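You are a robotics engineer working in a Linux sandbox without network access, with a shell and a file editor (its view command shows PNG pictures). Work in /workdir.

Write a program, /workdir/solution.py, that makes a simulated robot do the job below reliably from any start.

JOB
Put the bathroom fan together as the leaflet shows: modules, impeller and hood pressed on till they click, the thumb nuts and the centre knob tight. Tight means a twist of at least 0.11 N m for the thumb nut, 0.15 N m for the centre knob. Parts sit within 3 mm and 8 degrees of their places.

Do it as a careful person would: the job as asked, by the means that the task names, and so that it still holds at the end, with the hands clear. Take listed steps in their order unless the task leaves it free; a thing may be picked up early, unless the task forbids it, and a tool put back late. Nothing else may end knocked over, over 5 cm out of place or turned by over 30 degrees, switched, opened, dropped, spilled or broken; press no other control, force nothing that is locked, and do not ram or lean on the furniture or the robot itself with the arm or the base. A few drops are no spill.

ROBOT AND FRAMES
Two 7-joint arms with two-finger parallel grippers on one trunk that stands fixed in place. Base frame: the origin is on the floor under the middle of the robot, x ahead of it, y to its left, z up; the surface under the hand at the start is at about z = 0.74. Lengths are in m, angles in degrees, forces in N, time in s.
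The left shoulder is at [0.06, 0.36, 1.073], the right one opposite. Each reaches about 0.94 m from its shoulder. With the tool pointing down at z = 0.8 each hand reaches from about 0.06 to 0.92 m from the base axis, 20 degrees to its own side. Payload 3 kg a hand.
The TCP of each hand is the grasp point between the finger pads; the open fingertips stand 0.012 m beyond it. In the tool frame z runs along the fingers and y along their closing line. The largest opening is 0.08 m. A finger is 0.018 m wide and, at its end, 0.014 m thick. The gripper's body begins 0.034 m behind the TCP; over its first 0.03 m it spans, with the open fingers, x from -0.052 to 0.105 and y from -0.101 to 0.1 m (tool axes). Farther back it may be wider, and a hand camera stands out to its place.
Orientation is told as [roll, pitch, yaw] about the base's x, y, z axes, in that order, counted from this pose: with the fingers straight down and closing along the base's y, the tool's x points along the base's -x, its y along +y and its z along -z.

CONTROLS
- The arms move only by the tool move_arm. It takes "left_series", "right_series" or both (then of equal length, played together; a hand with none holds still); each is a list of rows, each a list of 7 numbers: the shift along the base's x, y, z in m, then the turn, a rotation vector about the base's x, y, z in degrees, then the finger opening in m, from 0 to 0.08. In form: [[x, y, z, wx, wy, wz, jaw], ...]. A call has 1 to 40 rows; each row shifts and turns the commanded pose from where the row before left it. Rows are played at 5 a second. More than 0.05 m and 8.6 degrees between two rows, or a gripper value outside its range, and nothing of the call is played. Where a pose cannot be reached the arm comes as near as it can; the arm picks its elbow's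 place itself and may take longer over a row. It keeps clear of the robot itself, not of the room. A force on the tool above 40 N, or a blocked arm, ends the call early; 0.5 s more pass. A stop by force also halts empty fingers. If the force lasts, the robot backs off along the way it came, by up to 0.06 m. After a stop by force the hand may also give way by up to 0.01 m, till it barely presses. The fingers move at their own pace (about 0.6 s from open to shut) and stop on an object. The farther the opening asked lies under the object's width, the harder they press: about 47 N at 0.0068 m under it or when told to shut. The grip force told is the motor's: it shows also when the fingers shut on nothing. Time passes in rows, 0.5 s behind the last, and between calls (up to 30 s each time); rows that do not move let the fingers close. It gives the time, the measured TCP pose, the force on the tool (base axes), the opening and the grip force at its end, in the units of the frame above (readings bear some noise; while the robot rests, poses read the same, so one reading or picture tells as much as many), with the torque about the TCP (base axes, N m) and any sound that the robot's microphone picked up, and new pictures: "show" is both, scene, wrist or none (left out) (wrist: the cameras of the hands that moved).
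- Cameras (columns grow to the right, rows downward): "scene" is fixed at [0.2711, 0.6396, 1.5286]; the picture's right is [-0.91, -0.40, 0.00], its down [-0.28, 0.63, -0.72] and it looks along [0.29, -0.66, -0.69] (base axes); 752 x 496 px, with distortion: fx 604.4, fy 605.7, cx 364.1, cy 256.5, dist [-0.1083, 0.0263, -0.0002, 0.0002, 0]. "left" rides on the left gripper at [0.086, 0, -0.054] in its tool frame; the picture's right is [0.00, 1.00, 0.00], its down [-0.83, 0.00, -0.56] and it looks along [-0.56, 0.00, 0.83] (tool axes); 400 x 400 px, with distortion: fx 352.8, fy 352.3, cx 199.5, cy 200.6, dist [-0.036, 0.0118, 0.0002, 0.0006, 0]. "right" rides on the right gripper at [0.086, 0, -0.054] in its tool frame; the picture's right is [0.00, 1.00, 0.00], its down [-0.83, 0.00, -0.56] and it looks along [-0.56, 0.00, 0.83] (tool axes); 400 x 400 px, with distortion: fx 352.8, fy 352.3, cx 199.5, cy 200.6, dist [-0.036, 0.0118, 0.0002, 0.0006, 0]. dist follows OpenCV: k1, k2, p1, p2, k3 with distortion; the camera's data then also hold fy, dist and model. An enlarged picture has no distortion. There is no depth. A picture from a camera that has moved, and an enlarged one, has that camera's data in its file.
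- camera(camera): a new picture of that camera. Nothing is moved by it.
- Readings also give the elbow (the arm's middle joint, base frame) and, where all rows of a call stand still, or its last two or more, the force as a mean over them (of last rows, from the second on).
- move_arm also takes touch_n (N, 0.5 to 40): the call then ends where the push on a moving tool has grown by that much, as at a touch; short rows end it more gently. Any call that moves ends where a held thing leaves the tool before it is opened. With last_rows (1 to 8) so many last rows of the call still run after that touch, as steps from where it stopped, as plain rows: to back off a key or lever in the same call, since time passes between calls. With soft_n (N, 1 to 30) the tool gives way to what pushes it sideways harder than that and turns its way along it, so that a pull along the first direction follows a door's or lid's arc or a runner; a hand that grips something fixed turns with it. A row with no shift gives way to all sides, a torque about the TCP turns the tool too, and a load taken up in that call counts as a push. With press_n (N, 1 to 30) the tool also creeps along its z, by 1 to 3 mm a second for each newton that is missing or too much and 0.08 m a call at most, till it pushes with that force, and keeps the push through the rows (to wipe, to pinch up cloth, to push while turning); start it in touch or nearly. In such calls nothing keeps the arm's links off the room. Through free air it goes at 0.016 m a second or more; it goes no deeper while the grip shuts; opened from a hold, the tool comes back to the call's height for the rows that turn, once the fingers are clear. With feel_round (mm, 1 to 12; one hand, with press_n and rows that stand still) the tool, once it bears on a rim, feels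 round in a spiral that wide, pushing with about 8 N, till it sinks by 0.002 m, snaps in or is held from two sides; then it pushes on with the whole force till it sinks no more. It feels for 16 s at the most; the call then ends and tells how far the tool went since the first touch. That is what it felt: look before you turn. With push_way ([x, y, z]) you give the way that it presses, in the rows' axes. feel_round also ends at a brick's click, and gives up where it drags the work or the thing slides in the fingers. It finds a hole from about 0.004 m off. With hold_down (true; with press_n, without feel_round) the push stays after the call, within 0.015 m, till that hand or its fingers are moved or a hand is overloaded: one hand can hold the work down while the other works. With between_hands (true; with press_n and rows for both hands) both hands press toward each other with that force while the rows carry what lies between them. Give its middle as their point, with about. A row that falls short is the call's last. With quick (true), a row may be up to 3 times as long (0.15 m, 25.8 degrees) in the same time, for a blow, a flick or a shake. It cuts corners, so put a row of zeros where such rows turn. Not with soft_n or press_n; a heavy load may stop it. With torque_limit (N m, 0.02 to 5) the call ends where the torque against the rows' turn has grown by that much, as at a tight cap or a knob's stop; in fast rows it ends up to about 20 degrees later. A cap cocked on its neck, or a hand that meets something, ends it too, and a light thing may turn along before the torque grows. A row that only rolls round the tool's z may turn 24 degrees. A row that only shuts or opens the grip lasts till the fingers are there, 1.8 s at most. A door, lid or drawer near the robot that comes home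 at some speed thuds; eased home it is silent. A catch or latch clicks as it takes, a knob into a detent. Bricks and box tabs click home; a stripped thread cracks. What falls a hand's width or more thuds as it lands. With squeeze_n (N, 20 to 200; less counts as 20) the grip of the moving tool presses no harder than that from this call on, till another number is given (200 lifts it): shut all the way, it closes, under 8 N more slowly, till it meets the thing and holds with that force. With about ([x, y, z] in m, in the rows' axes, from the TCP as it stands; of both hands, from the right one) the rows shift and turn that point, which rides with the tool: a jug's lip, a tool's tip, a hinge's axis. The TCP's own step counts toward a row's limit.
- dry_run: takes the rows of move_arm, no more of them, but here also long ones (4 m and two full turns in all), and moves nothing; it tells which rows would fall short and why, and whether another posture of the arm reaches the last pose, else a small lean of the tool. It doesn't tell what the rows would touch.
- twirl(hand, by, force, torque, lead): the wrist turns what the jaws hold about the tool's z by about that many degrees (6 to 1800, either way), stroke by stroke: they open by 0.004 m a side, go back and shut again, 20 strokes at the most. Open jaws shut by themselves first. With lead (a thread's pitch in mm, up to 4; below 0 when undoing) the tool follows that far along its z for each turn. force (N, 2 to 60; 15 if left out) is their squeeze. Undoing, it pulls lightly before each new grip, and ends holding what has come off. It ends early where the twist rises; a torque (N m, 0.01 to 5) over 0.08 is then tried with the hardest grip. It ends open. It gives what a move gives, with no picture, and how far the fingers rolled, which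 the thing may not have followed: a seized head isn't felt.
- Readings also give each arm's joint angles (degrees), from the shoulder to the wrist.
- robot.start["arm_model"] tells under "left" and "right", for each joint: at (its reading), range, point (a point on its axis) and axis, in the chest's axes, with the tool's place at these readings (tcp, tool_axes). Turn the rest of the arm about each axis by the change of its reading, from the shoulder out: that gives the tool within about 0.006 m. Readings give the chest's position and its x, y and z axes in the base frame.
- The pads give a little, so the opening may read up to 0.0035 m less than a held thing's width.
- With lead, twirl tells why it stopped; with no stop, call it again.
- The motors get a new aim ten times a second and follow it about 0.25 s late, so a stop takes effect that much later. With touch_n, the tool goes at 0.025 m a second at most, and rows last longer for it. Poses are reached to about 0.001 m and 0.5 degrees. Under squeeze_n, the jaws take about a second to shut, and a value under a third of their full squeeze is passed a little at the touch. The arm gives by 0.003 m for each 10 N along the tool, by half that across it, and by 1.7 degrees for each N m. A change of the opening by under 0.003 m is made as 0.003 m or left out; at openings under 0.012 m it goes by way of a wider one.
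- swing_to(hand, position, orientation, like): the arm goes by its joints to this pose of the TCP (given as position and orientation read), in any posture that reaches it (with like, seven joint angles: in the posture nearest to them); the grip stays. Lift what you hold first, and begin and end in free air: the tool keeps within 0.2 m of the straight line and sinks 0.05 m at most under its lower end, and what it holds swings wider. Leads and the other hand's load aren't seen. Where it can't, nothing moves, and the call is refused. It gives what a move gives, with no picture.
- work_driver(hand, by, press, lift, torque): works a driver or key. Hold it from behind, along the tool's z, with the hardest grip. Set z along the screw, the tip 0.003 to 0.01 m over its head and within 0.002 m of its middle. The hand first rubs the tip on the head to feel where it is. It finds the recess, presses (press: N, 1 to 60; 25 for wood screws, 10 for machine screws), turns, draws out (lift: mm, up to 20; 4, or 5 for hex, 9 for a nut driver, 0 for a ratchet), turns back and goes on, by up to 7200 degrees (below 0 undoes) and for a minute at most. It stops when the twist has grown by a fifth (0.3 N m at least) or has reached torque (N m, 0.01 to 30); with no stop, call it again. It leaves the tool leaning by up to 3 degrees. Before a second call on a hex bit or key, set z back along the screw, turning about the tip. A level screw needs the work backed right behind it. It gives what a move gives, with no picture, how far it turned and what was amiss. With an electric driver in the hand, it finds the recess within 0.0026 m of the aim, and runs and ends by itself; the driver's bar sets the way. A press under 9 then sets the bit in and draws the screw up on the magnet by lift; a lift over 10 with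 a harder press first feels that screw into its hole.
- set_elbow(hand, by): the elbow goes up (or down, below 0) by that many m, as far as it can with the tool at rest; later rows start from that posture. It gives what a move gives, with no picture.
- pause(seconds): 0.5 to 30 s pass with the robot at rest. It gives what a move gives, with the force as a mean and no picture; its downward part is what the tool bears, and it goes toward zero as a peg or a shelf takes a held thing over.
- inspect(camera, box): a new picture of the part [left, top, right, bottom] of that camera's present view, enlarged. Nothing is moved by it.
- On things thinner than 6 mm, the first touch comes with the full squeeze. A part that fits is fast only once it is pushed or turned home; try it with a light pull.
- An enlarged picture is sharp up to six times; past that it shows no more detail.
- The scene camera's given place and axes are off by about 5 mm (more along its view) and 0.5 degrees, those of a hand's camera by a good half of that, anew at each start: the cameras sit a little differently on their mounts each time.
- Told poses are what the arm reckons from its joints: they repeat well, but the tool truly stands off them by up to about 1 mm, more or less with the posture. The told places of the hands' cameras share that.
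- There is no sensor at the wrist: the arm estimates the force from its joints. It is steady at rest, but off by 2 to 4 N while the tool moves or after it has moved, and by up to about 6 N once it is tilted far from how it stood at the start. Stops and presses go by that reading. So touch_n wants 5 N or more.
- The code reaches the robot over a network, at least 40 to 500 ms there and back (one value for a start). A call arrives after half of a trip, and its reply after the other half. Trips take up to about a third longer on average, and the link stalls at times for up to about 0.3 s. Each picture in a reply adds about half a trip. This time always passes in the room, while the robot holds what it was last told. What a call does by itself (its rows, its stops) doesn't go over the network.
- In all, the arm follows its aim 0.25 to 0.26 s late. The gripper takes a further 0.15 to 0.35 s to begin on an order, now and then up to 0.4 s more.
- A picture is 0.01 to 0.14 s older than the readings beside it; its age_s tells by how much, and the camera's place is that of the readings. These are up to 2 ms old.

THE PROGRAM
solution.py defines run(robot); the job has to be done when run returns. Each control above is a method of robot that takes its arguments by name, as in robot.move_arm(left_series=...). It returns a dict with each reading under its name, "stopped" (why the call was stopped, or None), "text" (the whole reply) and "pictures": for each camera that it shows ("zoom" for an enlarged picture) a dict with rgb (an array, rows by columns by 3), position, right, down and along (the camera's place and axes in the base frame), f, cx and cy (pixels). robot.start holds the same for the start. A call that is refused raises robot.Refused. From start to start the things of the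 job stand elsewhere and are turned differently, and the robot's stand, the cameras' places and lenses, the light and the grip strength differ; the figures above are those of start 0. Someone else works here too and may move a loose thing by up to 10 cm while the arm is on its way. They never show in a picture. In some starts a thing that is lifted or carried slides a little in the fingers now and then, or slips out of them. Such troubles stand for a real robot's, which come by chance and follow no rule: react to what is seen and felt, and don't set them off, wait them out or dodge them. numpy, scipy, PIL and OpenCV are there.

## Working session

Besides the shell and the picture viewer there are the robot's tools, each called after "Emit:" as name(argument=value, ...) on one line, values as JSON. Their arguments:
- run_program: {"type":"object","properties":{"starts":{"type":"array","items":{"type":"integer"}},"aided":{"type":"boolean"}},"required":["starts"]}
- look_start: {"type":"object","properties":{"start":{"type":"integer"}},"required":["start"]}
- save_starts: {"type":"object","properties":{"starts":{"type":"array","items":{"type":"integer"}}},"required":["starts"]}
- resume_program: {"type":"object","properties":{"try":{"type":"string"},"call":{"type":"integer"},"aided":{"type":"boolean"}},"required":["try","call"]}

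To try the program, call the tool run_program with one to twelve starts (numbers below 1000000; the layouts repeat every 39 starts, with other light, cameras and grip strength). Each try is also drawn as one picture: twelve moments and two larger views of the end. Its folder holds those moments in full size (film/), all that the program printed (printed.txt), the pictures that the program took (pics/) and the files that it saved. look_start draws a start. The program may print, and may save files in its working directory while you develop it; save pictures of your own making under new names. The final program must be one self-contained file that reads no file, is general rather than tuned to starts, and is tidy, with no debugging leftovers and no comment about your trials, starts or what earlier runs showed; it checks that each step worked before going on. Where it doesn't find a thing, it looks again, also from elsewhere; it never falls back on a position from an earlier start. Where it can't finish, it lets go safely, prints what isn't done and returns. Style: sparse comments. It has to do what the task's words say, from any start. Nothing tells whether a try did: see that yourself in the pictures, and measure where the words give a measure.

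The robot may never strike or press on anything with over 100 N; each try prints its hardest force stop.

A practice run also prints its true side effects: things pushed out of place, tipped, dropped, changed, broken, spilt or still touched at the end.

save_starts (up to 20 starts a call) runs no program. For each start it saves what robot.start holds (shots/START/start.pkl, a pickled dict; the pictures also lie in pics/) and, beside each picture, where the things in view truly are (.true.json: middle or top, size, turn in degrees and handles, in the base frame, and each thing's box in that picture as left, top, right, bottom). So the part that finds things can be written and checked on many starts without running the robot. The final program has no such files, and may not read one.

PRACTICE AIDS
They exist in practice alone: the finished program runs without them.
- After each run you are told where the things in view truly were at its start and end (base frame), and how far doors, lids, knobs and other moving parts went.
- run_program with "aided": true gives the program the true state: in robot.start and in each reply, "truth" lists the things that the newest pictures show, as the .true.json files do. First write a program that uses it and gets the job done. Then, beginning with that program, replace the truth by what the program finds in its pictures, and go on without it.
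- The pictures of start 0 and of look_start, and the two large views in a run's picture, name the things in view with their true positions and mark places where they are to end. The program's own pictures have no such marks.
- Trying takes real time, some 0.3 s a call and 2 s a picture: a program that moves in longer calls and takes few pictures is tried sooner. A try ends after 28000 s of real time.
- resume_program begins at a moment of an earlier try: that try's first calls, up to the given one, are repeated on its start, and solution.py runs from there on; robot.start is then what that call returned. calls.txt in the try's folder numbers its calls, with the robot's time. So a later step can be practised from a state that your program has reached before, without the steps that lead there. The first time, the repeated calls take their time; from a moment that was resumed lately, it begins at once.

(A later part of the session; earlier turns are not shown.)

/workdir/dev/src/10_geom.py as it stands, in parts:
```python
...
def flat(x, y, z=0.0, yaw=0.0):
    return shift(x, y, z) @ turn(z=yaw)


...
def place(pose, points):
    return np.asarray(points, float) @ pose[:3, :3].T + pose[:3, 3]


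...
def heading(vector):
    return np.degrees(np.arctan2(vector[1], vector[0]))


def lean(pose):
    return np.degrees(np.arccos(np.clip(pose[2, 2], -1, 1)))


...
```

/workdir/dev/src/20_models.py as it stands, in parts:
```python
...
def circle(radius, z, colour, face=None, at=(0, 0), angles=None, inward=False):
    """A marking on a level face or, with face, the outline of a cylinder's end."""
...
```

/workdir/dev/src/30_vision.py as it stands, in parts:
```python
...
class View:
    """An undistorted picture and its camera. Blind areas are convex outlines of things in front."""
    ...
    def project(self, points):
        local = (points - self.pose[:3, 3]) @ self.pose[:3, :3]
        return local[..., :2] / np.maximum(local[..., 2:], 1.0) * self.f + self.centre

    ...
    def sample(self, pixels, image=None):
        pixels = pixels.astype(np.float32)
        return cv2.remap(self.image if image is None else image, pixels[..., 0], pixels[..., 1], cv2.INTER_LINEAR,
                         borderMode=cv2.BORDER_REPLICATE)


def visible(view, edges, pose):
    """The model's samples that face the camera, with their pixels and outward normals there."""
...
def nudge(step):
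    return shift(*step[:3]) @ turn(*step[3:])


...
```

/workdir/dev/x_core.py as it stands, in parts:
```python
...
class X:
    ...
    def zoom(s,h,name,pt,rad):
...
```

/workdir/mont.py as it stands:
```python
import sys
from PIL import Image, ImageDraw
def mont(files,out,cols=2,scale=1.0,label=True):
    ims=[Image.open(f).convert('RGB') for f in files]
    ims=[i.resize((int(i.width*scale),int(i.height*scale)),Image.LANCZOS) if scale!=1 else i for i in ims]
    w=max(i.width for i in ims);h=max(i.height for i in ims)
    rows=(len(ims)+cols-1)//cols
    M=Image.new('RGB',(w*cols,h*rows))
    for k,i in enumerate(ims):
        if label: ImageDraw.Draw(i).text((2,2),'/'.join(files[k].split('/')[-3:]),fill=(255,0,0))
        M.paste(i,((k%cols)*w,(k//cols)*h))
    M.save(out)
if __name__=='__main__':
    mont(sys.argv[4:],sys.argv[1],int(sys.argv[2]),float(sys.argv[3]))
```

Emit:
resume_program(try="runs/022_start5", call=179, aided=true)

```text
start 5: the program ran to its end; ended at 520 s after 104 calls; force stops 0; side effects: wr fan knob on the floor; picture: runs/023_start5/film.png
truly, at the start (base frame, m): fan back plate middle [0.56, -0.05, 0.758], turned -90.0 degrees; rubber bush middle [0.381, -0.112, 0.745], turned -74.0 degrees; rubber bush middle [0.521, 0.088, 0.745], turned 162.0 degrees; rubber bush middle [0.426, 0.202, 0.745], turned -124.0 degrees; fan motor middle [0.571, 0.175, 0.769], turned 0.0 degrees; capacitor middle [0.378, 0.342, 0.757], turned -104.0 degrees; filter mat middle [0.587, -0.564, 0.748], turned 75.0 degrees; front disc middle [0.421, -0.252, 0.748], turned -172.0 degrees; thumb nut middle [0.365, -0.013, 0.746], turned 43.0 degrees; thumb nut middle [0.475, 0.216, 0.746], turned -112.0 degrees; thumb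 nut middle [0.634, 0.37, 0.746], turned -122.0 degrees; impeller middle [0.548, 0.361, 0.753], turned -91.0 degrees; timer module middle [0.437, 0.137, 0.751], turned 107.0 degrees; humidity module middle [0.646, 0.27, 0.751], turned 11.0 degrees; fan hood middle [0.623, -0.287, 0.801], turned -80.0 degrees; centre knob middle [0.476, -0.457, 0.749], turned 53.0 degrees
truly, at the end (base frame, m): fan back plate middle [0.557, -0.039, 0.758], turned -101.0 degrees; capacitor middle [0.378, 0.342, 0.757], turned -104.0 degrees; filter mat middle [0.557, -0.039, 0.83], turned 76.0 degrees; front disc middle [0.389, -0.008, 0.758], turned 179.0 degrees; thumb nut middle [0.634, 0.37, 0.746], turned -122.0 degrees; timer module middle [0.437, 0.137, 0.751], turned 107.0 degrees; humidity module middle [0.646, 0.27, 0.751], turned 11.0 degrees; fan hood middle [0.557, -0.039, 0.805], turned -101.0 degrees; fan leaflet middle [0.873, -0.025, 0.873], turned -87.0 degrees
the tool changed by as much as was asked; the commanded pose now lies on the row's line, as far along as the tool got"]
[  0.06   0.68 137.9 ] yaw 153.80 lean 0.85
roll -20 6 437.5 [554.5 -39.9 153.5] [0.1, -0.2, 79.6] [-0.3 -0.2  0.5] [0.02, 0.08, 0.09] 0.0 37.3 [] [('plate', -101.0), ('motor', 19.0), ('r mat', 76.0), ('eller', -91.0), (' hood', -101.0)]
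roll -20 6 439.3 [554.5 -39.9 152.8] [-0.1, 0.3, -40.2] [ 0.7  0.  -0.3] [0.19, 0.2, 0.02] 0.0 37.2 [] [('plate', -101.0), ('motor', 19.0), ('r mat', 76.0), ('eller', -91.0), (' hood', -101.0)]
roll -20 6 451.5 [554.4 -39.5 152.3] [0.2, -0.5, 80.1] [ 1.3 -0.8  0.5] [0.23, 0.28, 0.05] 0.0 28.6 [] [('plate', -101.0), ('motor', 19.0), ('r mat', 76.0), ('eller', -91.0), (' hood', -101.0)]
roll -20 6 454.1 [554.6 -39.5 151. ] [0.4, -0.2, -39.9] [-0.6 -1.8  0.9] [0.32, 0.15, -0.01] 0.0 27.9 [] [('plate', -101.0), ('motor', 19.0), ('r mat', 76.0), ('eller', -91.0), (' hood', -101.0)]
roll -20 6 466.0 [555.4 -40.4 151. ] [0.0, -0.2, 79.9] [-0.7 -0.9 -0.9] [0.27, 0.12, -0.01] 0.0 28.6 [] [('plate', -101.0), ('motor', 19.0), ('r mat', 76.0), ('eller', -91.0), (' hood', -101.0)]
roll -20 6 468.2 [554.7 -40.2 150.4] [-0.2, -0.1, -40.0] [ 0.1 -1.6 -1.4] [0.25, 0.12, 0.02] 0.0 28.4 [] [('plate', -101.0), ('motor', 19.0), ('r mat', 76.0), ('eller', -91.0), (' hood', -101.0)]
roll -20 6 480.6 [554.5 -39.5 149.3] [0.1, -0.2, 80.4] [-0.9  0.   0. ] [0.09, 0.09, 0.06] 0.0 24.8 [] [('plate', -101.0), ('motor', 19.0), ('r mat', 76.0), ('eller', -91.0), (' hood', -101.0)]
roll -20 6 482.5 [554.7 -39.3 148.6] [0.2, -0.1, -40.0] [-0.3 -1.4  1.2] [0.23, 0.12, 0.15] 0.0 25.0 [] [('plate', -101.0), ('motor', 19.0), ('r mat', 76.0), ('eller', -91.0), (' hood', -101.0)]
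roll -20 6 494.8 [555.  -40.  148.3] [-0.1, 0.1, 80.2] [-0.8 -1.8  1.7] [0.12, -0.02, 0.06] 0.0 29.2 [] [('plate', -101.0), ('motor', 19.0), ('r mat', 76.0), ('eller', -91.0), (' hood', -101.0)]
roll -20 6 497.0 [554.9 -39.5 147.8] [-0.1, 0.0, -39.8] [-0.8 -1.3 -0.2] [0.28, -0.05, 0.1] 0.0 28.8 [] [('plate', -101.0), ('motor', 19.0), ('r mat', 76.0), ('eller', -91.0), (' hood', -101.0)]
roll -20 6 509.0 [554.9 -40.1 146.9] [-0.1, -0.1, 79.7] [-0.2 -0.6  1.2] [0.27, 0.16, 0.06] 0.0 28.3 [] [('plate', -101.0), ('motor', 19.0), ('r mat', 76.0), ('eller', -91.0), (' hood', -101.0)]
roll -20 6 510.7 [555.3 -40.  147. ] [0.1, 0.2, -40.5] [-1.4  0.2 -0.4] [0.03, 0.0, 0.02] 0.0 28.4 [] [('plate', -101.0), ('motor', 19.0), ('r mat', 76.0), ('eller', -91.0), (' hood', -101.0)]
```

```bash
cd /workdir; cat runs/023*/printed.txt | cut -c1-250 | head -32;  python3 mont.py tmp/m.png 6 0.42 $(ls runs/023*/x_*.png | tail -30)
```

```text
see hood [553.9  -39.86   4.28] yaw -100.86 lean 0.00 0.73 74
see filter mat [ 586.81 -564.25    0.28] yaw 75.00 lean 0.00 0.96 127
see filter mat [ 586.72 -564.16    0.78] yaw 75.00 lean 0.00 0.86 79
grip r 365.7 [ 586.9 -564.3   18.1] [0.0, 0.1, -0.1] F [-0.7 -0.9  1.4] T [0.21, 0.11, 0.04] gap 45.7 37.5 []
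see filter mat [ 586.73 -564.8   133.23] yaw 75.10 lean 0.10 0.89 70
H [ 0.31 -0.9  17.47] yaw 104.90 lean 179.90
touch r 375.2 [554.  -38.8 118. ] [0.0, 0.1, -0.1] F [ 1.1 -1.1  0.4] T [0.06, 0.39, 0.05] gap 45.7 37.0 ["stopped in row 1 (right hand): the force on the tool changed by as much as was asked; the commanded pose now lies on the row's line, as far alo
[  1.28  -2.95 100.53] yaw 175.90 lean 0.00
   shove [554.1 -38.6 117.9] [ 1.4 -1.1  5.9] 45.7 
   shove [554.1 -38.6 117.8] [-1.3 -0.5 10.4] 45.7 
[  1.04  -2.74 100.33] yaw 175.90 lean 0.50
see front disc [ 420.59 -251.98   -0.05] yaw -172.00 lean 0.00 0.94 96
see front disc [ 419.97 -252.88    0.32] yaw -172.00 lean 0.00 1.0 57
grip r 391.1 [ 420.6 -251.4   18.2] [-0.1, 0.0, -0.1] F [-0.4 -1.2  1.3] T [0.19, -0.06, 0.04] gap 38.9 37.5 []
see front disc [ 419.29 -252.92  132.75] yaw -172.10 lean 0.30 1.0 57
H [ 0.91 -0.59 17.85] yaw -8.10 lean 179.90
touch r 399.4 [554.7 -38.3 144.4] [0.0, 0.1, 0.3] F [-1.3 -0.9 -0.3] T [0.24, -0.03, 0.07] gap 38.9 37.6 ["stopped in row 1 (right hand): the force on the tool changed by as much as was asked; the commanded pose now lies on the row's line, as far alo
[  0.47  -3.   126.55] yaw -70.70 lean 0.14
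   shove [554.6 -38.3 144.4] [-0.3 -0.7  5.6] 38.9 
   shove [554.5 -38.3 144.4] [ 1.1 -0.4  9.9] 38.9 
   shove [554.5 -38.3 144.4] [ 0.8 -0.5  9.9] 38.9 
   shove [554.4 -38.4 144.4] [-0.1  0.7 12. ] 38.9 
[  0.51  -3.2  126.54] yaw -70.70 lean 0.45
see centre knob [ 474.26 -457.26   -0.21] yaw 53.00 lean 0.00 0.62 60
see centre knob [ 474.41 -457.21   -0.59] yaw 53.00 lean 0.00 0.53 60
grip r 417.8 [ 474.1 -457.7   16. ] [0.2, 0.2, 0.0] F [-0.7 -1.1  1.7] T [0.16, 0.09, 0.07] gap 24.8 37.0 []
see centre knob [ 475.53 -458.77  132.68] yaw 53.00 lean 0.10 0.89 37
H [-2.08  0.64 16.42] yaw 127.00 lean 179.72
touch r 425.8 [555.2 -39.8 154.3] [-0.1, -0.6, -0.1] F [-0.2  0.9  4.9] T [0.29, 0.08, 0.02] gap 24.7 35.4 ["stopped in row 1 (right hand): the force on the tool changed by as much as was asked; the commanded pose now lies on the row's line, as far a
[  0.06   0.68 137.9 ] yaw 153.80 lean 0.85
roll -20 6 437.5 [554.5 -39.9 153.5] [0.1, -0.2, 79.6] [-0.3 -0.2  0.5] [0.02, 0.08, 0.09] 0.0 37.3 [] [('plate', -101.0), ('motor', 19.0), ('r mat', 76.0), ('eller', -91.0), (' hood', -101.0)]
roll -20 6 439.3 [554.5 -39.9 152.8] [-0.1, 0.3, -40.2] [ 0.7  0.  -0.3] [0.19, 0.2, 0.02] 0.0 37.2 [] [('plate', -101.0), ('motor', 19.0), ('r mat', 76.0), ('eller', -91.0), (' hood', -101.0)]
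```

View /workdir/tmp/m.png

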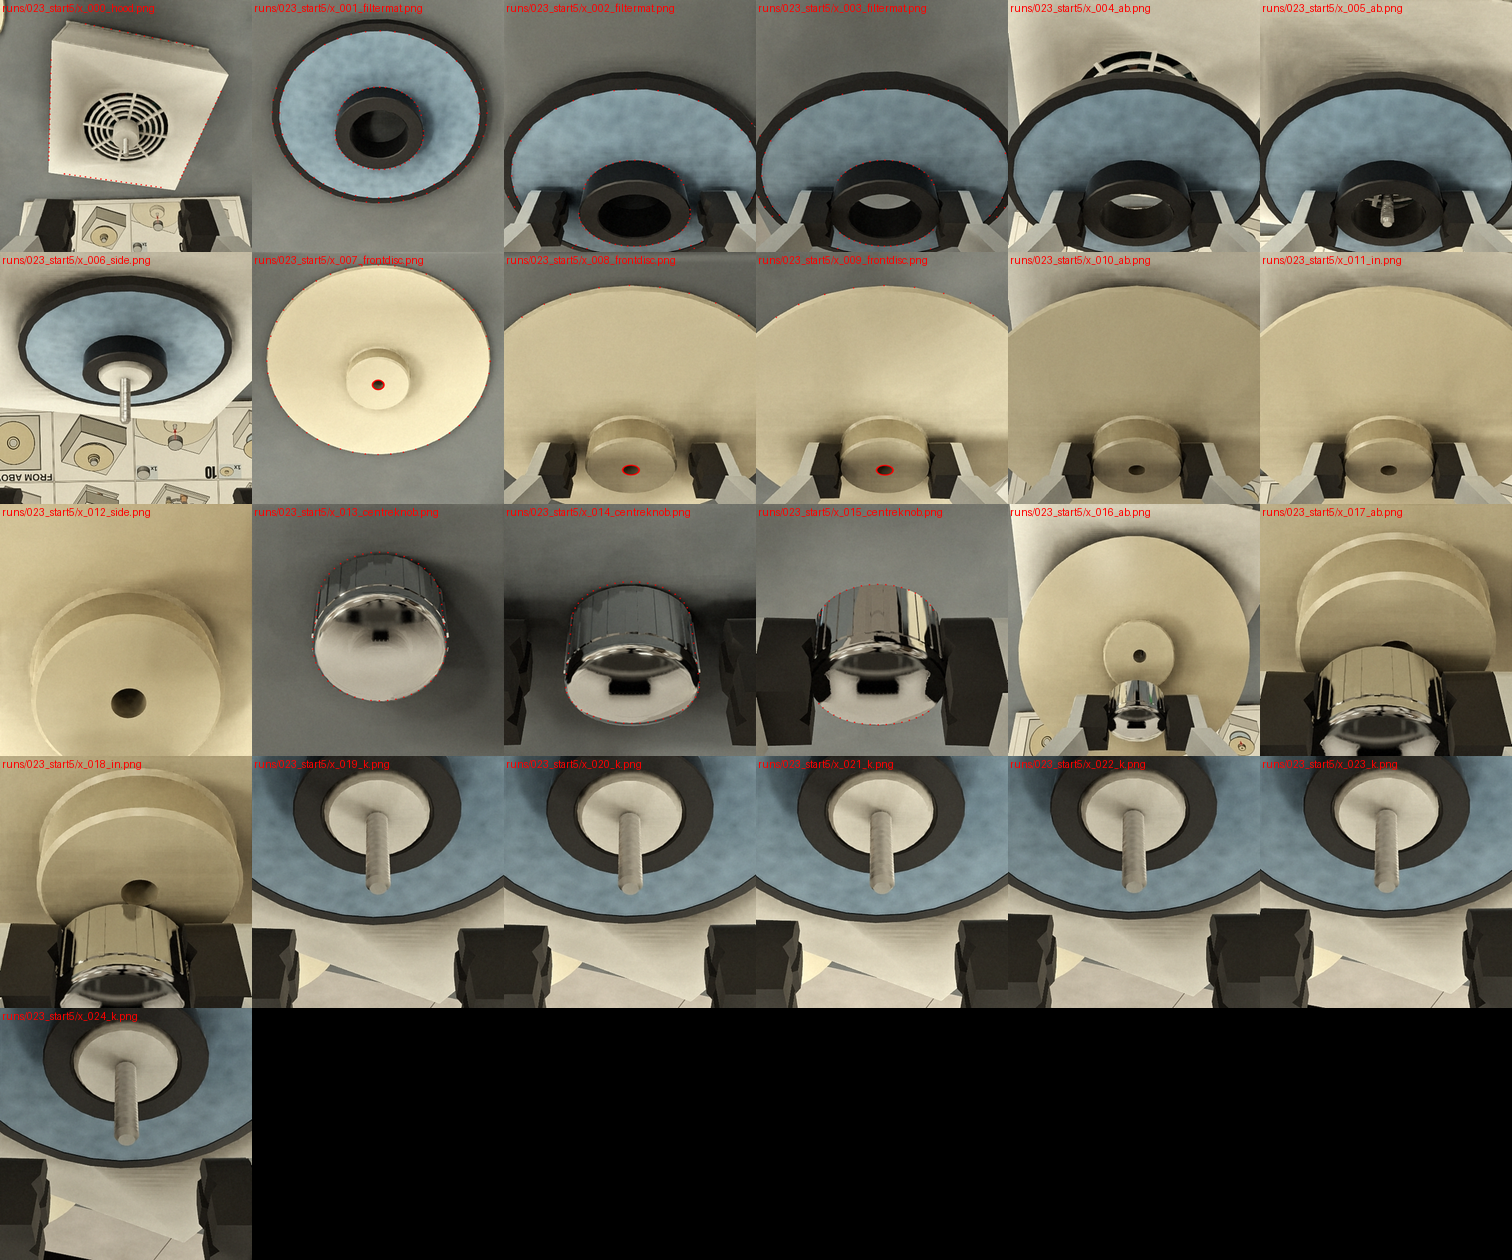

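```bash
cd /workdir; python3 mont.py tmp/m.png 8 0.48 $(for s in $(seq 0 38); do ls shots/$s/pics/*left.png; done); ls runs/023*/pics | head -5; cat runs/023*/pics/$(ls runs/023*/pics | grep json | grep -v true| sed -n 4p); cat dev/meas.py | head -60
```

```text
209_zoom.json
209_zoom.png
210_left.json
210_left.png
211_right.json
{"position": [0.3881, -0.0394, 1.0569], "right": [-0.0004, 1.0, -0.0046], "down": [0.8256, 0.003, 0.5642], "along": [0.5642, -0.0035, -0.8256], "f": 387.8, "cx": 196.2, "cy": 201.2, "age_s": 0.048}import numpy as np, cv2, pickle
from scipy.spatial.transform import Rotation as Rot
from scipy.optimize import least_squares
def rv(v): return Rot.from_rotvec(np.radians(v)).as_matrix()
class V:
    def __init__(s,e):
        p=e['pic']; s.e=e; s.h=e['cam']; s.rgb=p['rgb']; s.p0=np.array(p['position']); u,_,w=np.linalg.svd(np.array([p['right'],p['down'],p['along']]).T); s.R0=u@w
        s.f=p['f']; s.fy=p.get('fy',p['f']); s.c=np.array([p['cx'],p['cy']]); s.p,s.R=s.p0,s.R0; s.c0=s.c; s.g=e['name'].split('_')[0].rstrip('c')
        s.img=cv2.GaussianBlur(s.rgb.astype(np.float32),(0,0),.8)
    def cal(s,d,e=(0,0,0)): s.p=s.p0+s.R0@np.array(d[:3])*1e-3+np.array(e)*1e-3; s.R=s.R0@rv(d[3:6])
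    def pr(s,P):
        q=(P-s.p)@s.R; return q[...,:2]/q[...,2:]*[s.f,s.fy]+s.c
def arc(c,r,z,a0=0,a1=360,n=40,inside=1):
    a=np.radians(np.linspace(a0,a1,n,endpoint=a1-a0<360)); u=np.c_[np.cos(a),np.sin(a),0*a]
    return np.c_[c[0]+r*u[:,0],c[1]+r*u[:,1],z+0*a],np.c_[-u[:,1],u[:,0],0*a],u*inside
def seg(a,b,out,n=8,m=.12):
    a,b=np.array(a,float),np.array(b,float); t=np.linspace(m,1-m,n)[:,None]
    return a+(b-a)*t,np.tile((b-a)/np.linalg.norm(b-a),(n,1)),np.tile(np.array(out,float),(n,1))
def rect(c,w,h,z,n=8,m=.12):
    q=[(c[0]+u*w/2,c[1]+v*h/2,z) for u,v in[(1,-1),(1,1),(-1,1),(-1,-1)]]
    L=[seg(q[i],q[(i+1)%4],o,n,m) for i,o in enumerate([(1,0,0),(0,1,0),(-1,0,0),(0,-1,0)])]
    return tuple(np.vstack(x) for x in zip(*L))
def find(v,P,T,O,w,win):
    uv=v.pr(P); t=v.pr(P+T*1e-4)-uv; t/=np.linalg.norm(t,axis=1,keepdims=True); n=np.c_[t[:,1],-t[:,0]]
    n*=np.sign(np.sum(n*(v.pr(P+O*1e-4)-uv),1))[:,None]
    s=np.arange(-win-1,win+1.01,.5); g=0
    for k in(-1.5,0,1.5):
        q=(uv[:,None]+n[:,None]*s[None,:,None]+t[:,None]*k).astype(np.float32)
        g=g+cv2.remap(v.img,q[...,0],q[...,1],cv2.INTER_LINEAR,borderMode=cv2.BORDER_REPLICATE)/3
    d=g[:,:-2]-g[:,2:]
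    sc=np.where(np.abs(w).sum(1)[:,None]>0,np.einsum('nsk,nk->ns',d,w),np.linalg.norm(d,axis=2))
    i=np.argmax(sc[:,1:-1],1)+1; r=np.arange(len(i)); a,b,c=sc[r,i-1],sc[r,i],sc[r,i+1]
    off=s[i+1]+.25*np.clip((a-c)/np.minimum(a-2*b+c,-1e-6),-2,2)
    ok=(b>3)&(b>=a)&(b>=c)&(uv.min(1)>4)&(uv.max(1)<395)
    return uv+n*off[:,None],n,ok
def solve(views,model,par,fixed=(),wins=(12,8,5,3,2,2),prior={},out=None,perview=0):
    par=dict(par)
    if perview:
        for v in views:
            for k in 'xyzabc': par.setdefault(f'v{v.g}{k}',0.); prior={**prior,f'v{v.g}{k}':(0,perview*(1 if k in 'xyz' else .15))}
    names=[k for k in par if k not in fixed]
    def geo(x,cams=None):
        q={**par,**dict(zip(names,x))}; res=[]
        for i,v in enumerate(views):
            h=v.h[0]; v.cal([q[h+k]+q.get(f'v{v.g}{k}',0) for k in 'xyzabc']); v.c=v.c0+q.get('pc',0)
        R=rv([0,0,q['yaw']]); t=np.array([q['x'],q['y'],q['z']])
        E=model(q); P,T,O=(np.vstack([e[0][k] for e in E]) for k in range(3))
        w=np.vstack([np.tile(e[1],(len(e[0][0]),1)) for e in E]).astype(float)
        far=np.concatenate([np.full(len(e[0][0]),e[2] if len(e)>2 else 0) for e in E])
        return q,(P@R.T+t)*1e-3,T@R.T,O@R.T,w,far
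    x=np.array([par[k] for k in names],float)
    for win in wins:
        q,P,T,O,w,far=geo(x); M=[]
        for v in views:
            m,n,ok=find(v,P,T,O,w,win); d=P-v.p; d/=np.linalg.norm(d,axis=1,keepdims=True)
            ok&=(far==0)|(far*np.sum(d*O,1)>.08); M.append((m,n,ok))
        def res(x):
            q,P,*_=geo(x)
            return np.concatenate([np.sum((v.pr(P)-m)*n,1)[ok] for v,(m,n,ok) in zip(views,M)]+[[(q[k]-a)/b for k,(a,b) in prior.items()]])
        r=least_squares(res,x,loss='cauchy',f_scale=max(.35,win/5),x_scale='jac',diff_step=None,max_nfev=12); x=r.x
```

View /workdir/tmp/m.png

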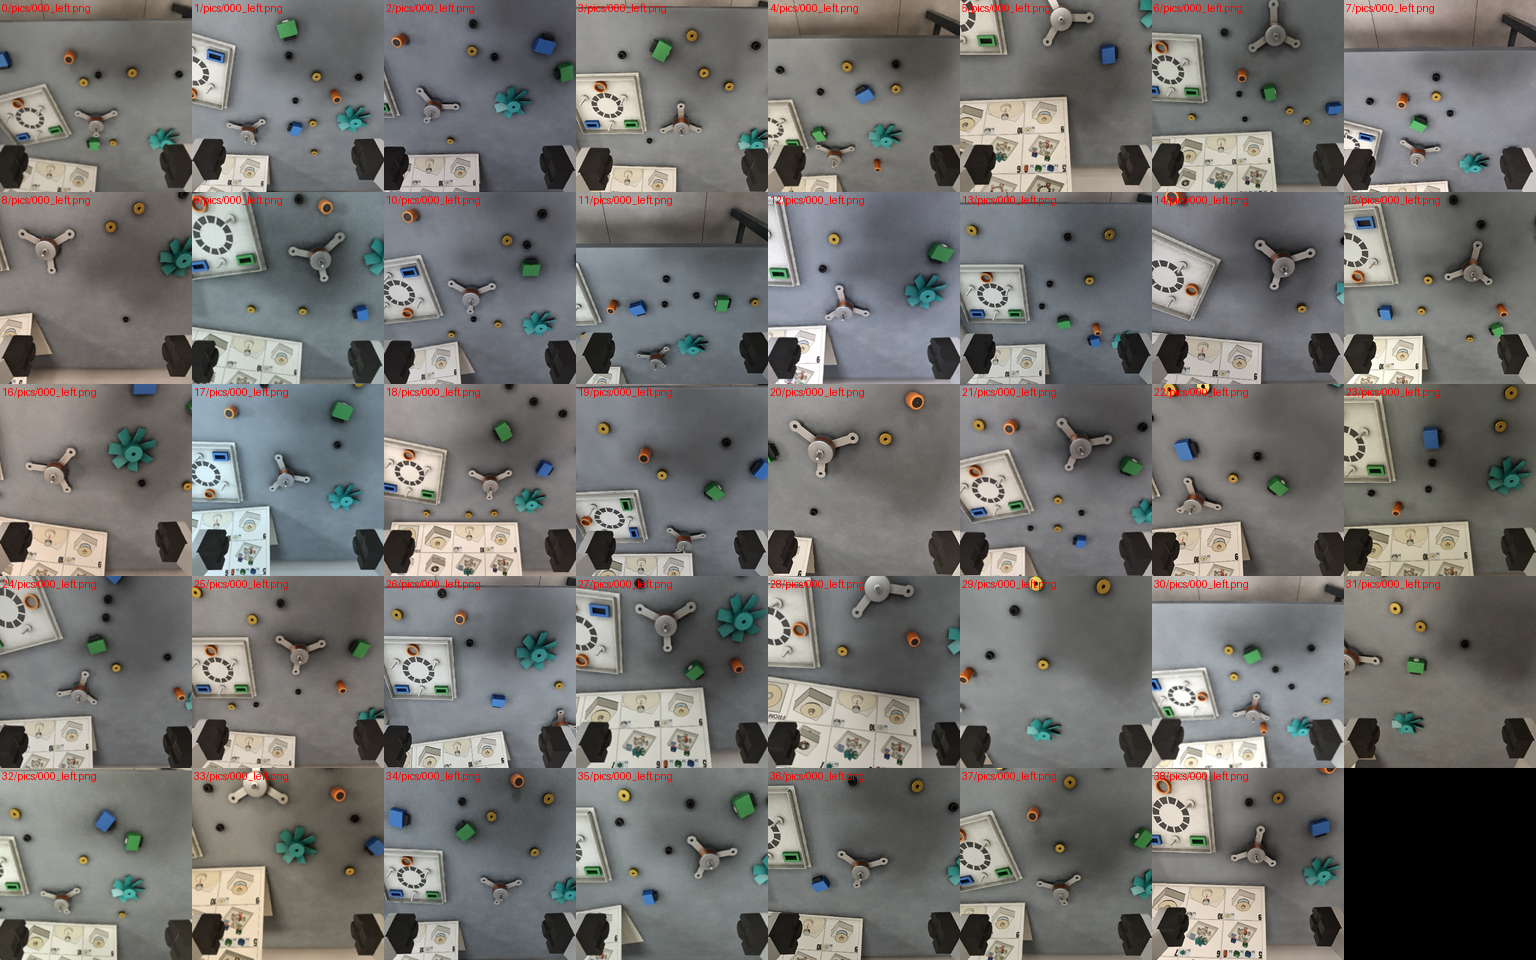

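```bash
cd /workdir; cat > dev/off.py <<'E'
import sys,glob,json,pickle,os
import numpy as np, cv2
np.set_printoptions(suppress=True,precision=2,linewidth=200)
for f in sorted(glob.glob('/workdir/dev/src/*.py')): exec(compile(open(f).read(),f,'exec'))
def loadpic(png):
    p=json.load(open(png[:-4]+'.json')); p['rgb']=cv2.imread(png)[...,::-1].copy(); return p
def fmt(p): return f"{np.round(p[:3,3],2)} yaw {heading(p[:3,0]):.2f} lean {lean(p):.2f}"
def overlay(view,edges=None,pose=None,k=2):
    im=cv2.resize(view.rgb,None,fx=k,fy=k,interpolation=cv2.INTER_CUBIC)
    if edges is not None:
        for u in visible(view,edges,pose)[1]: cv2.circle(im,tuple(((u+.5)*k*16-8).astype(int)),18,(255,0,0),-1,cv2.LINE_AA,4)
    return im[...,::-1]
def rectify(view,pose,z,half,px):
    g=np.arange(-half,half,px); P=np.stack(np.meshgrid(g,-g,[z]),-1)[:,:,0]
    return view.sample(view.project(place(pose,P)),view.rgb)
E
ls runs/022*/pics/*zoom.png | tail -14 | tr '\n' ' '; python3 - <<'E'
exec(open('/workdir/dev/off.py').read())
M=nudge(np.array([-1.45,.16,.09,-.42,-.15,-.17]))
fs=sorted(glob.glob('/workdir/runs/022*/pics/*zoom.png'))[-7:]
H=flat(621.92,-288.11,0,-79.33)
ims=[rectify(View(loadpic(f),M),H,79,55,.15) for f in fs[:2]]
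cv2.imwrite('/workdir/tmp/m.png',np.hstack(ims)[...,::-1])
E
```

```text
runs/022_start5/pics/167_zoom.png runs/022_start5/pics/172_zoom.png runs/022_start5/pics/174_zoom.png runs/022_start5/pics/177_zoom.png runs/022_start5/pics/179_zoom.png runs/022_start5/pics/181_zoom.png runs/022_start5/pics/184_zoom.png runs/022_start5/pics/186_zoom.png runs/022_start5/pics/187_zoom.png runs/022_start5/pics/191_zoom.png runs/022_start5/pics/193_zoom.png runs/022_start5/pics/195_zoom.png runs/022_start5/pics/197_zoom.png runs/022_start5/pics/208_zoom.png 
```

View /workdir/tmp/m.png

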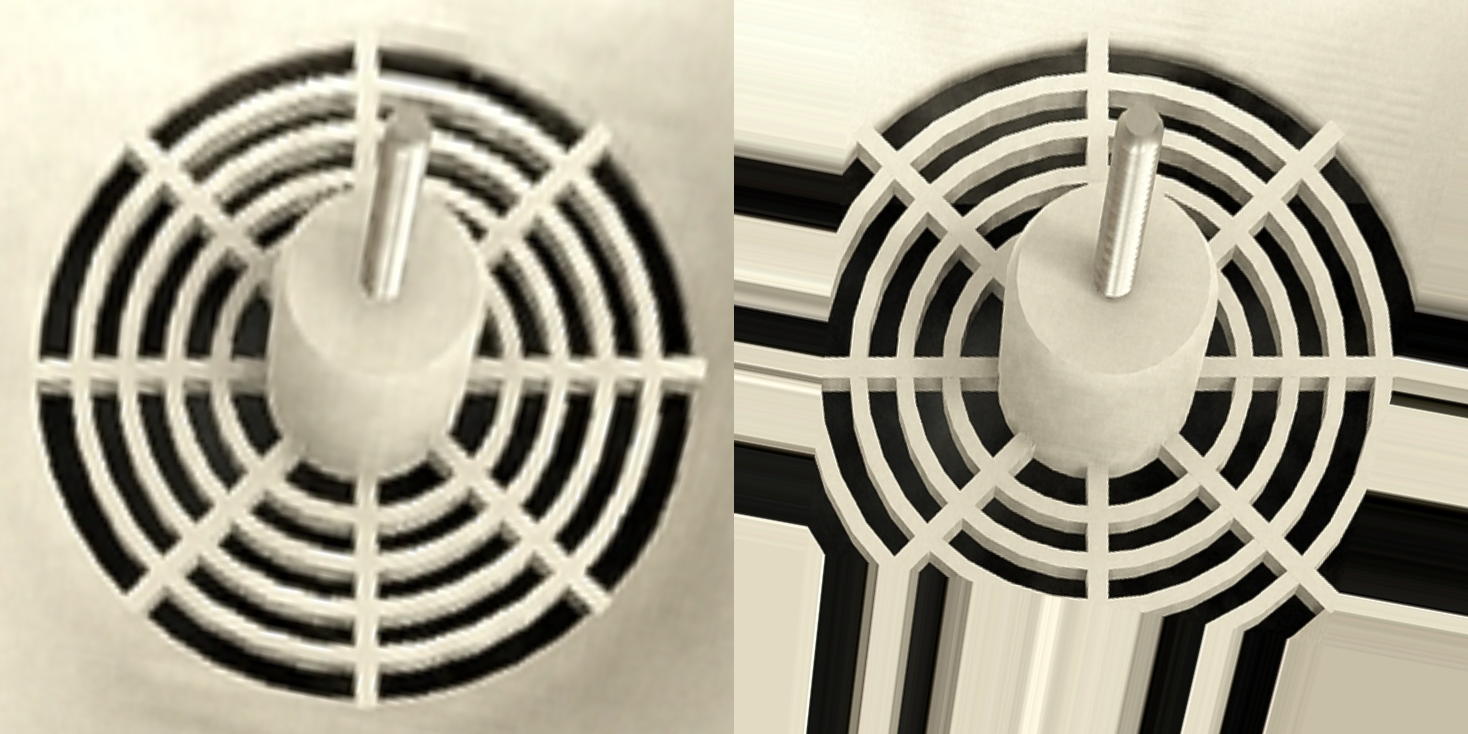

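```bash
cd /workdir; ls; ls dev dev/src runs; cat dev/src/10_geom.py dev/src/20_models.py
```

```text
__pycache__
data_e1
data_e2
dev
mont.py
pics
runs
shots
solution.py
start0
tmp
truth.pkl
dev:
build.sh
e1.py
e2.py
m1.py
m2.py
m3.py
m4.py
m5.py
m6.py
meas.py
off.py
src
t1.py
t2.py
t3.py
t4.py
t5.py
t6.py
t_common.py
t_phys.py
t_truth5.py
x_core.py

dev/src:
10_geom.py
20_models.py
30_vision.py
40_arm.py

runs:
003_start0
004_start0
005_start0
006_start0
007_start0
008_start0
009_start0
010_start5
011_start5
012_start5
013_start5
014_start5
015_start5
016_start5
017_start5
018_start5
019_start5
020_start5
021_start5
022_start5
023_start5
"""Puts the bathroom fan together.

Lengths are in mm and angles in degrees, in the base frame with z counted from the table top.
Poses are 4 x 4 matrices.
"""
import itertools
from collections import namedtuple

import cv2
import numpy as np
from numpy.linalg import inv, norm
from scipy.spatial.transform import Rotation

TABLE = np.array([0.0, 0.0, 740.0])
X, Y, Z = np.eye(3)


class Trouble(Exception):
    """A step did not work."""


# ---------------------------------------------------------------- geometry

def shift(x=0.0, y=0.0, z=0.0):
    pose = np.eye(4)
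    pose[:3, 3] = x, y, z
    return pose


def turn(x=0.0, y=0.0, z=0.0):
    pose = np.eye(4)
    pose[:3, :3] = cv2.Rodrigues(np.radians([x, y, z]).astype(float))[0]
    return pose


def flat(x, y, z=0.0, yaw=0.0):
    return shift(x, y, z) @ turn(z=yaw)


DOWN = turn(y=180)


def tool(x, y, z, yaw=0.0, tilt=0.0):
    """A hand pose. A positive tilt lowers the camera's side."""
    return flat(x, y, z, yaw) @ turn(y=-tilt) @ DOWN


def place(pose, points):
    return np.asarray(points, float) @ pose[:3, :3].T + pose[:3, 3]


def rotvec(pose):
    return Rotation.from_matrix(pose[:3, :3]).as_rotvec(degrees=True)


def wrap(angle, period=360.0):
    return (angle + period / 2) % period - period / 2


def heading(vector):
    return np.degrees(np.arctan2(vector[1], vector[0]))


def lean(pose):
    return np.degrees(np.arccos(np.clip(pose[2, 2], -1, 1)))


def spoke(angles):
    a = np.radians(angles)
    return np.stack([np.cos(a), np.sin(a), 0 * a], -1)


def block(xs, ys, zs):
    return np.array(list(itertools.product(xs, ys, zs)), float)


def drum(radius, low, high, at=(0, 0), n=12):
    rim = spoke(np.arange(n) * 360 / n) * radius + (*at[:2], 0)
    return np.vstack([rim + low * Z, rim + high * Z])


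# ---------------------------------------------------------------- what the parts look like
# An edge model has one row per sample: point, tangent, outward direction, the normals of the two
# faces that meet there (equal for a marking), and the colour by which inside exceeds outside.

BRIGHT = np.ones(3) / 3
DARK = -BRIGHT
GREEN = np.array([-0.5, 1.0, -0.5])
BLUE = np.array([-0.8, 0.0, 0.8])
WARM = -BLUE
TEAL = np.array([-1.0, 0.6, 0.4])
ANY = np.zeros(3)


def samples(points, tangent, out, face, other, colour):
    return np.stack(np.broadcast_arrays(points, tangent, out, face, other, colour), 1).astype(float)


def circle(radius, z, colour, face=None, at=(0, 0), angles=None, inward=False):
    """A marking on a level face or, with face, the outline of a cylinder's end."""
    out = spoke(np.arange(0, 360, 7.5) if angles is None else np.asarray(angles, float))
    points, tangent = out * radius + (*at[:2], z), np.cross(Z, out)
    if face is None:
        return samples(points, tangent, -out if inward else out, Z, Z, colour)
    return samples(points, tangent, out + face, face, out, colour)


def line(a, b, out, colour, faces=(Z, Z), n=8, margin=0.12):
    a, b = np.array(a, float), np.array(b, float)
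    points = a + np.outer(np.linspace(margin, 1 - margin, n), b - a)
    return samples(points, (b - a) / norm(b - a), out, *faces, colour)


def oblong(width, depth, z, colour, face=None, at=(0, 0), n=8, margin=0.12):
    half, rows = np.array([width, depth, 0]) / 2, []
    for out in (X, Y, -X, -Y):
        middle, along = out * half + (*at[:2], z), np.cross(Z, out) * half
        kind = (out, colour, (Z, Z)) if face is None else (out + face, colour, (face, out))
        rows.append(line(middle - along, middle + along, *kind, n, margin))
    return np.vstack(rows)


def cylinder(radius, low, high, colour):
    sides = [line(spoke(a) * radius + low * Z, spoke(a) * radius + high * Z, spoke(a), colour,
                  (spoke(a - 8), spoke(a + 8)), int(3 + (high - low) / 4)) for a in range(0, 360, 15)]
    return np.vstack([circle(radius, high, colour, Z), circle(radius, low, colour, -Z)] + sides)


def cuboid(xs, ys, zs, colour, bevel=0.0):
    ends, rows = np.array([xs, ys, zs], float), []
    for k, i, j in itertools.product(range(3), (0, 1), (0, 1)):
        u, v = (k + 1) % 3, (k + 2) % 3
        faces = np.eye(3)[u] * (2 * i - 1), np.eye(3)[v] * (2 * j - 1)
        corner = np.eye(3)[u] * ends[u, i] + np.eye(3)[v] * ends[v, j] - bevel * sum(faces)
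        a, b = corner + np.outer(ends[k], np.eye(3)[k])
        rows.append(line(a, b, sum(faces), colour, faces, 10))
    return np.vstack(rows)


STUDS = spoke(np.array([90, 210, 330])) * 55
SOCKETS = {"timer module": (-53, 57), "humidity module": (53, 57), "capacitor": (0, -61)}
TINTS = {"timer module": GREEN, "humidity module": BLUE}


def vent_edges():
    rows = []
    for a in range(0, 360, 30):
        rows.append(circle(39.8, 4.1, DARK, angles=a + np.linspace(7, 23, 4)))
        rows.append(circle(25.95, 4.1, DARK, angles=a + np.linspace(8, 22, 3), inward=True))
        for out in (spoke(a + 90), spoke(a - 90)):
            ends = np.outer((26, 40), spoke(a)) + 1.65 * out + 4.8 * Z
            rows.append(line(*ends, out + Z, BRIGHT, (Z, out), 3, 0.25))
    return np.vstack(rows)


def socket_edges(name):
    at = SOCKETS[name]
    if name == "capacitor":
        return np.vstack([circle(13.6, 15.5, WARM, Z, at), circle(10.55, 15.5, X, at=at, inward=True)])
    return np.vstack([oblong(25.1, 11, 13.8, DARK, at=at, n=6, margin=0.2),
                      oblong(35.7, 21.7, 13.8, TINTS[name], Z, at, 7)])


def motor_edges():
    rows = [circle(20.9, 35.3, ANY, Z), circle(6, 39.4, ANY, angles=range(0, 360, 15))]
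    for stud in STUDS:
        a = heading(stud)
        rows.append(circle(3.27, 13.2, DARK, at=stud, angles=range(0, 360, 20)))
        rows.append(circle(9.43, 13.2, BRIGHT, Z, stud, a + np.linspace(-115, 115, 20)))
        rows.append(circle(9.43, 10.5, ANY, -Z, stud, a + np.linspace(-115, 115, 12)))
        for out in (spoke(a + 90), spoke(a - 90)):
            rows.append(line(*(np.outer((30, 48), spoke(a)) + 7 * out + 13.2 * Z), out + Z, BRIGHT, (Z, out), 6))
    return np.vstack(rows)


def hood_edges():
    rows = [oblong(177.2, 177.2, 78.6, BRIGHT, Z, n=20), oblong(177.2, 177.2, 0.5, BRIGHT, -Z, n=14)]
    return np.vstack(rows)


def module_edges(name):
    return np.vstack([cuboid((-18, 18), (-11, 11), (9, 36), TINTS[name], 0.45),
                      cuboid((-12, 12), (-5, 5), (0, 9), DARK, 0.15)])


EDGES = {
    "back plate": np.vstack([vent_edges(), oblong(163.9, 163.9, 19.9, DARK, n=14)]
                            + [socket_edges(name) for name in SOCKETS]),
    "rubber bush": cylinder(7.95, 0.9, 9.1, DARK),
    "motor": motor_edges(),
    "thumb nut": np.vstack([cylinder(10.05, 0.6, 11.3, WARM), circle(2.65, 11.6, DARK, Z)]),
    "timer module": module_edges("timer module"),
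    "humidity module": module_edges("humidity module"),
    "capacitor": np.vstack([cylinder(9.9, 1.3, 32.7, WARM), circle(7, 34.2, DARK)]),
    "impeller": np.vstack([circle(3.37, 24.9, DARK), circle(17, 24.9, ANY, Z)]),
    "hood": hood_edges(),
    "filter mat": np.vstack([circle(60, 4.2, DARK, Z), circle(55.9, 4.2, BRIGHT), circle(24, 15, DARK, Z),
                             circle(24, 4.2, DARK, -Z)]),
    "front disc": np.vstack([circle(71.6, 3, BRIGHT, Z), circle(71.6, 0, WARM, -Z), circle(3.58, 16, DARK)]),
    "centre knob": cylinder(12.7, 0.3, 15.3, ANY),
}
```

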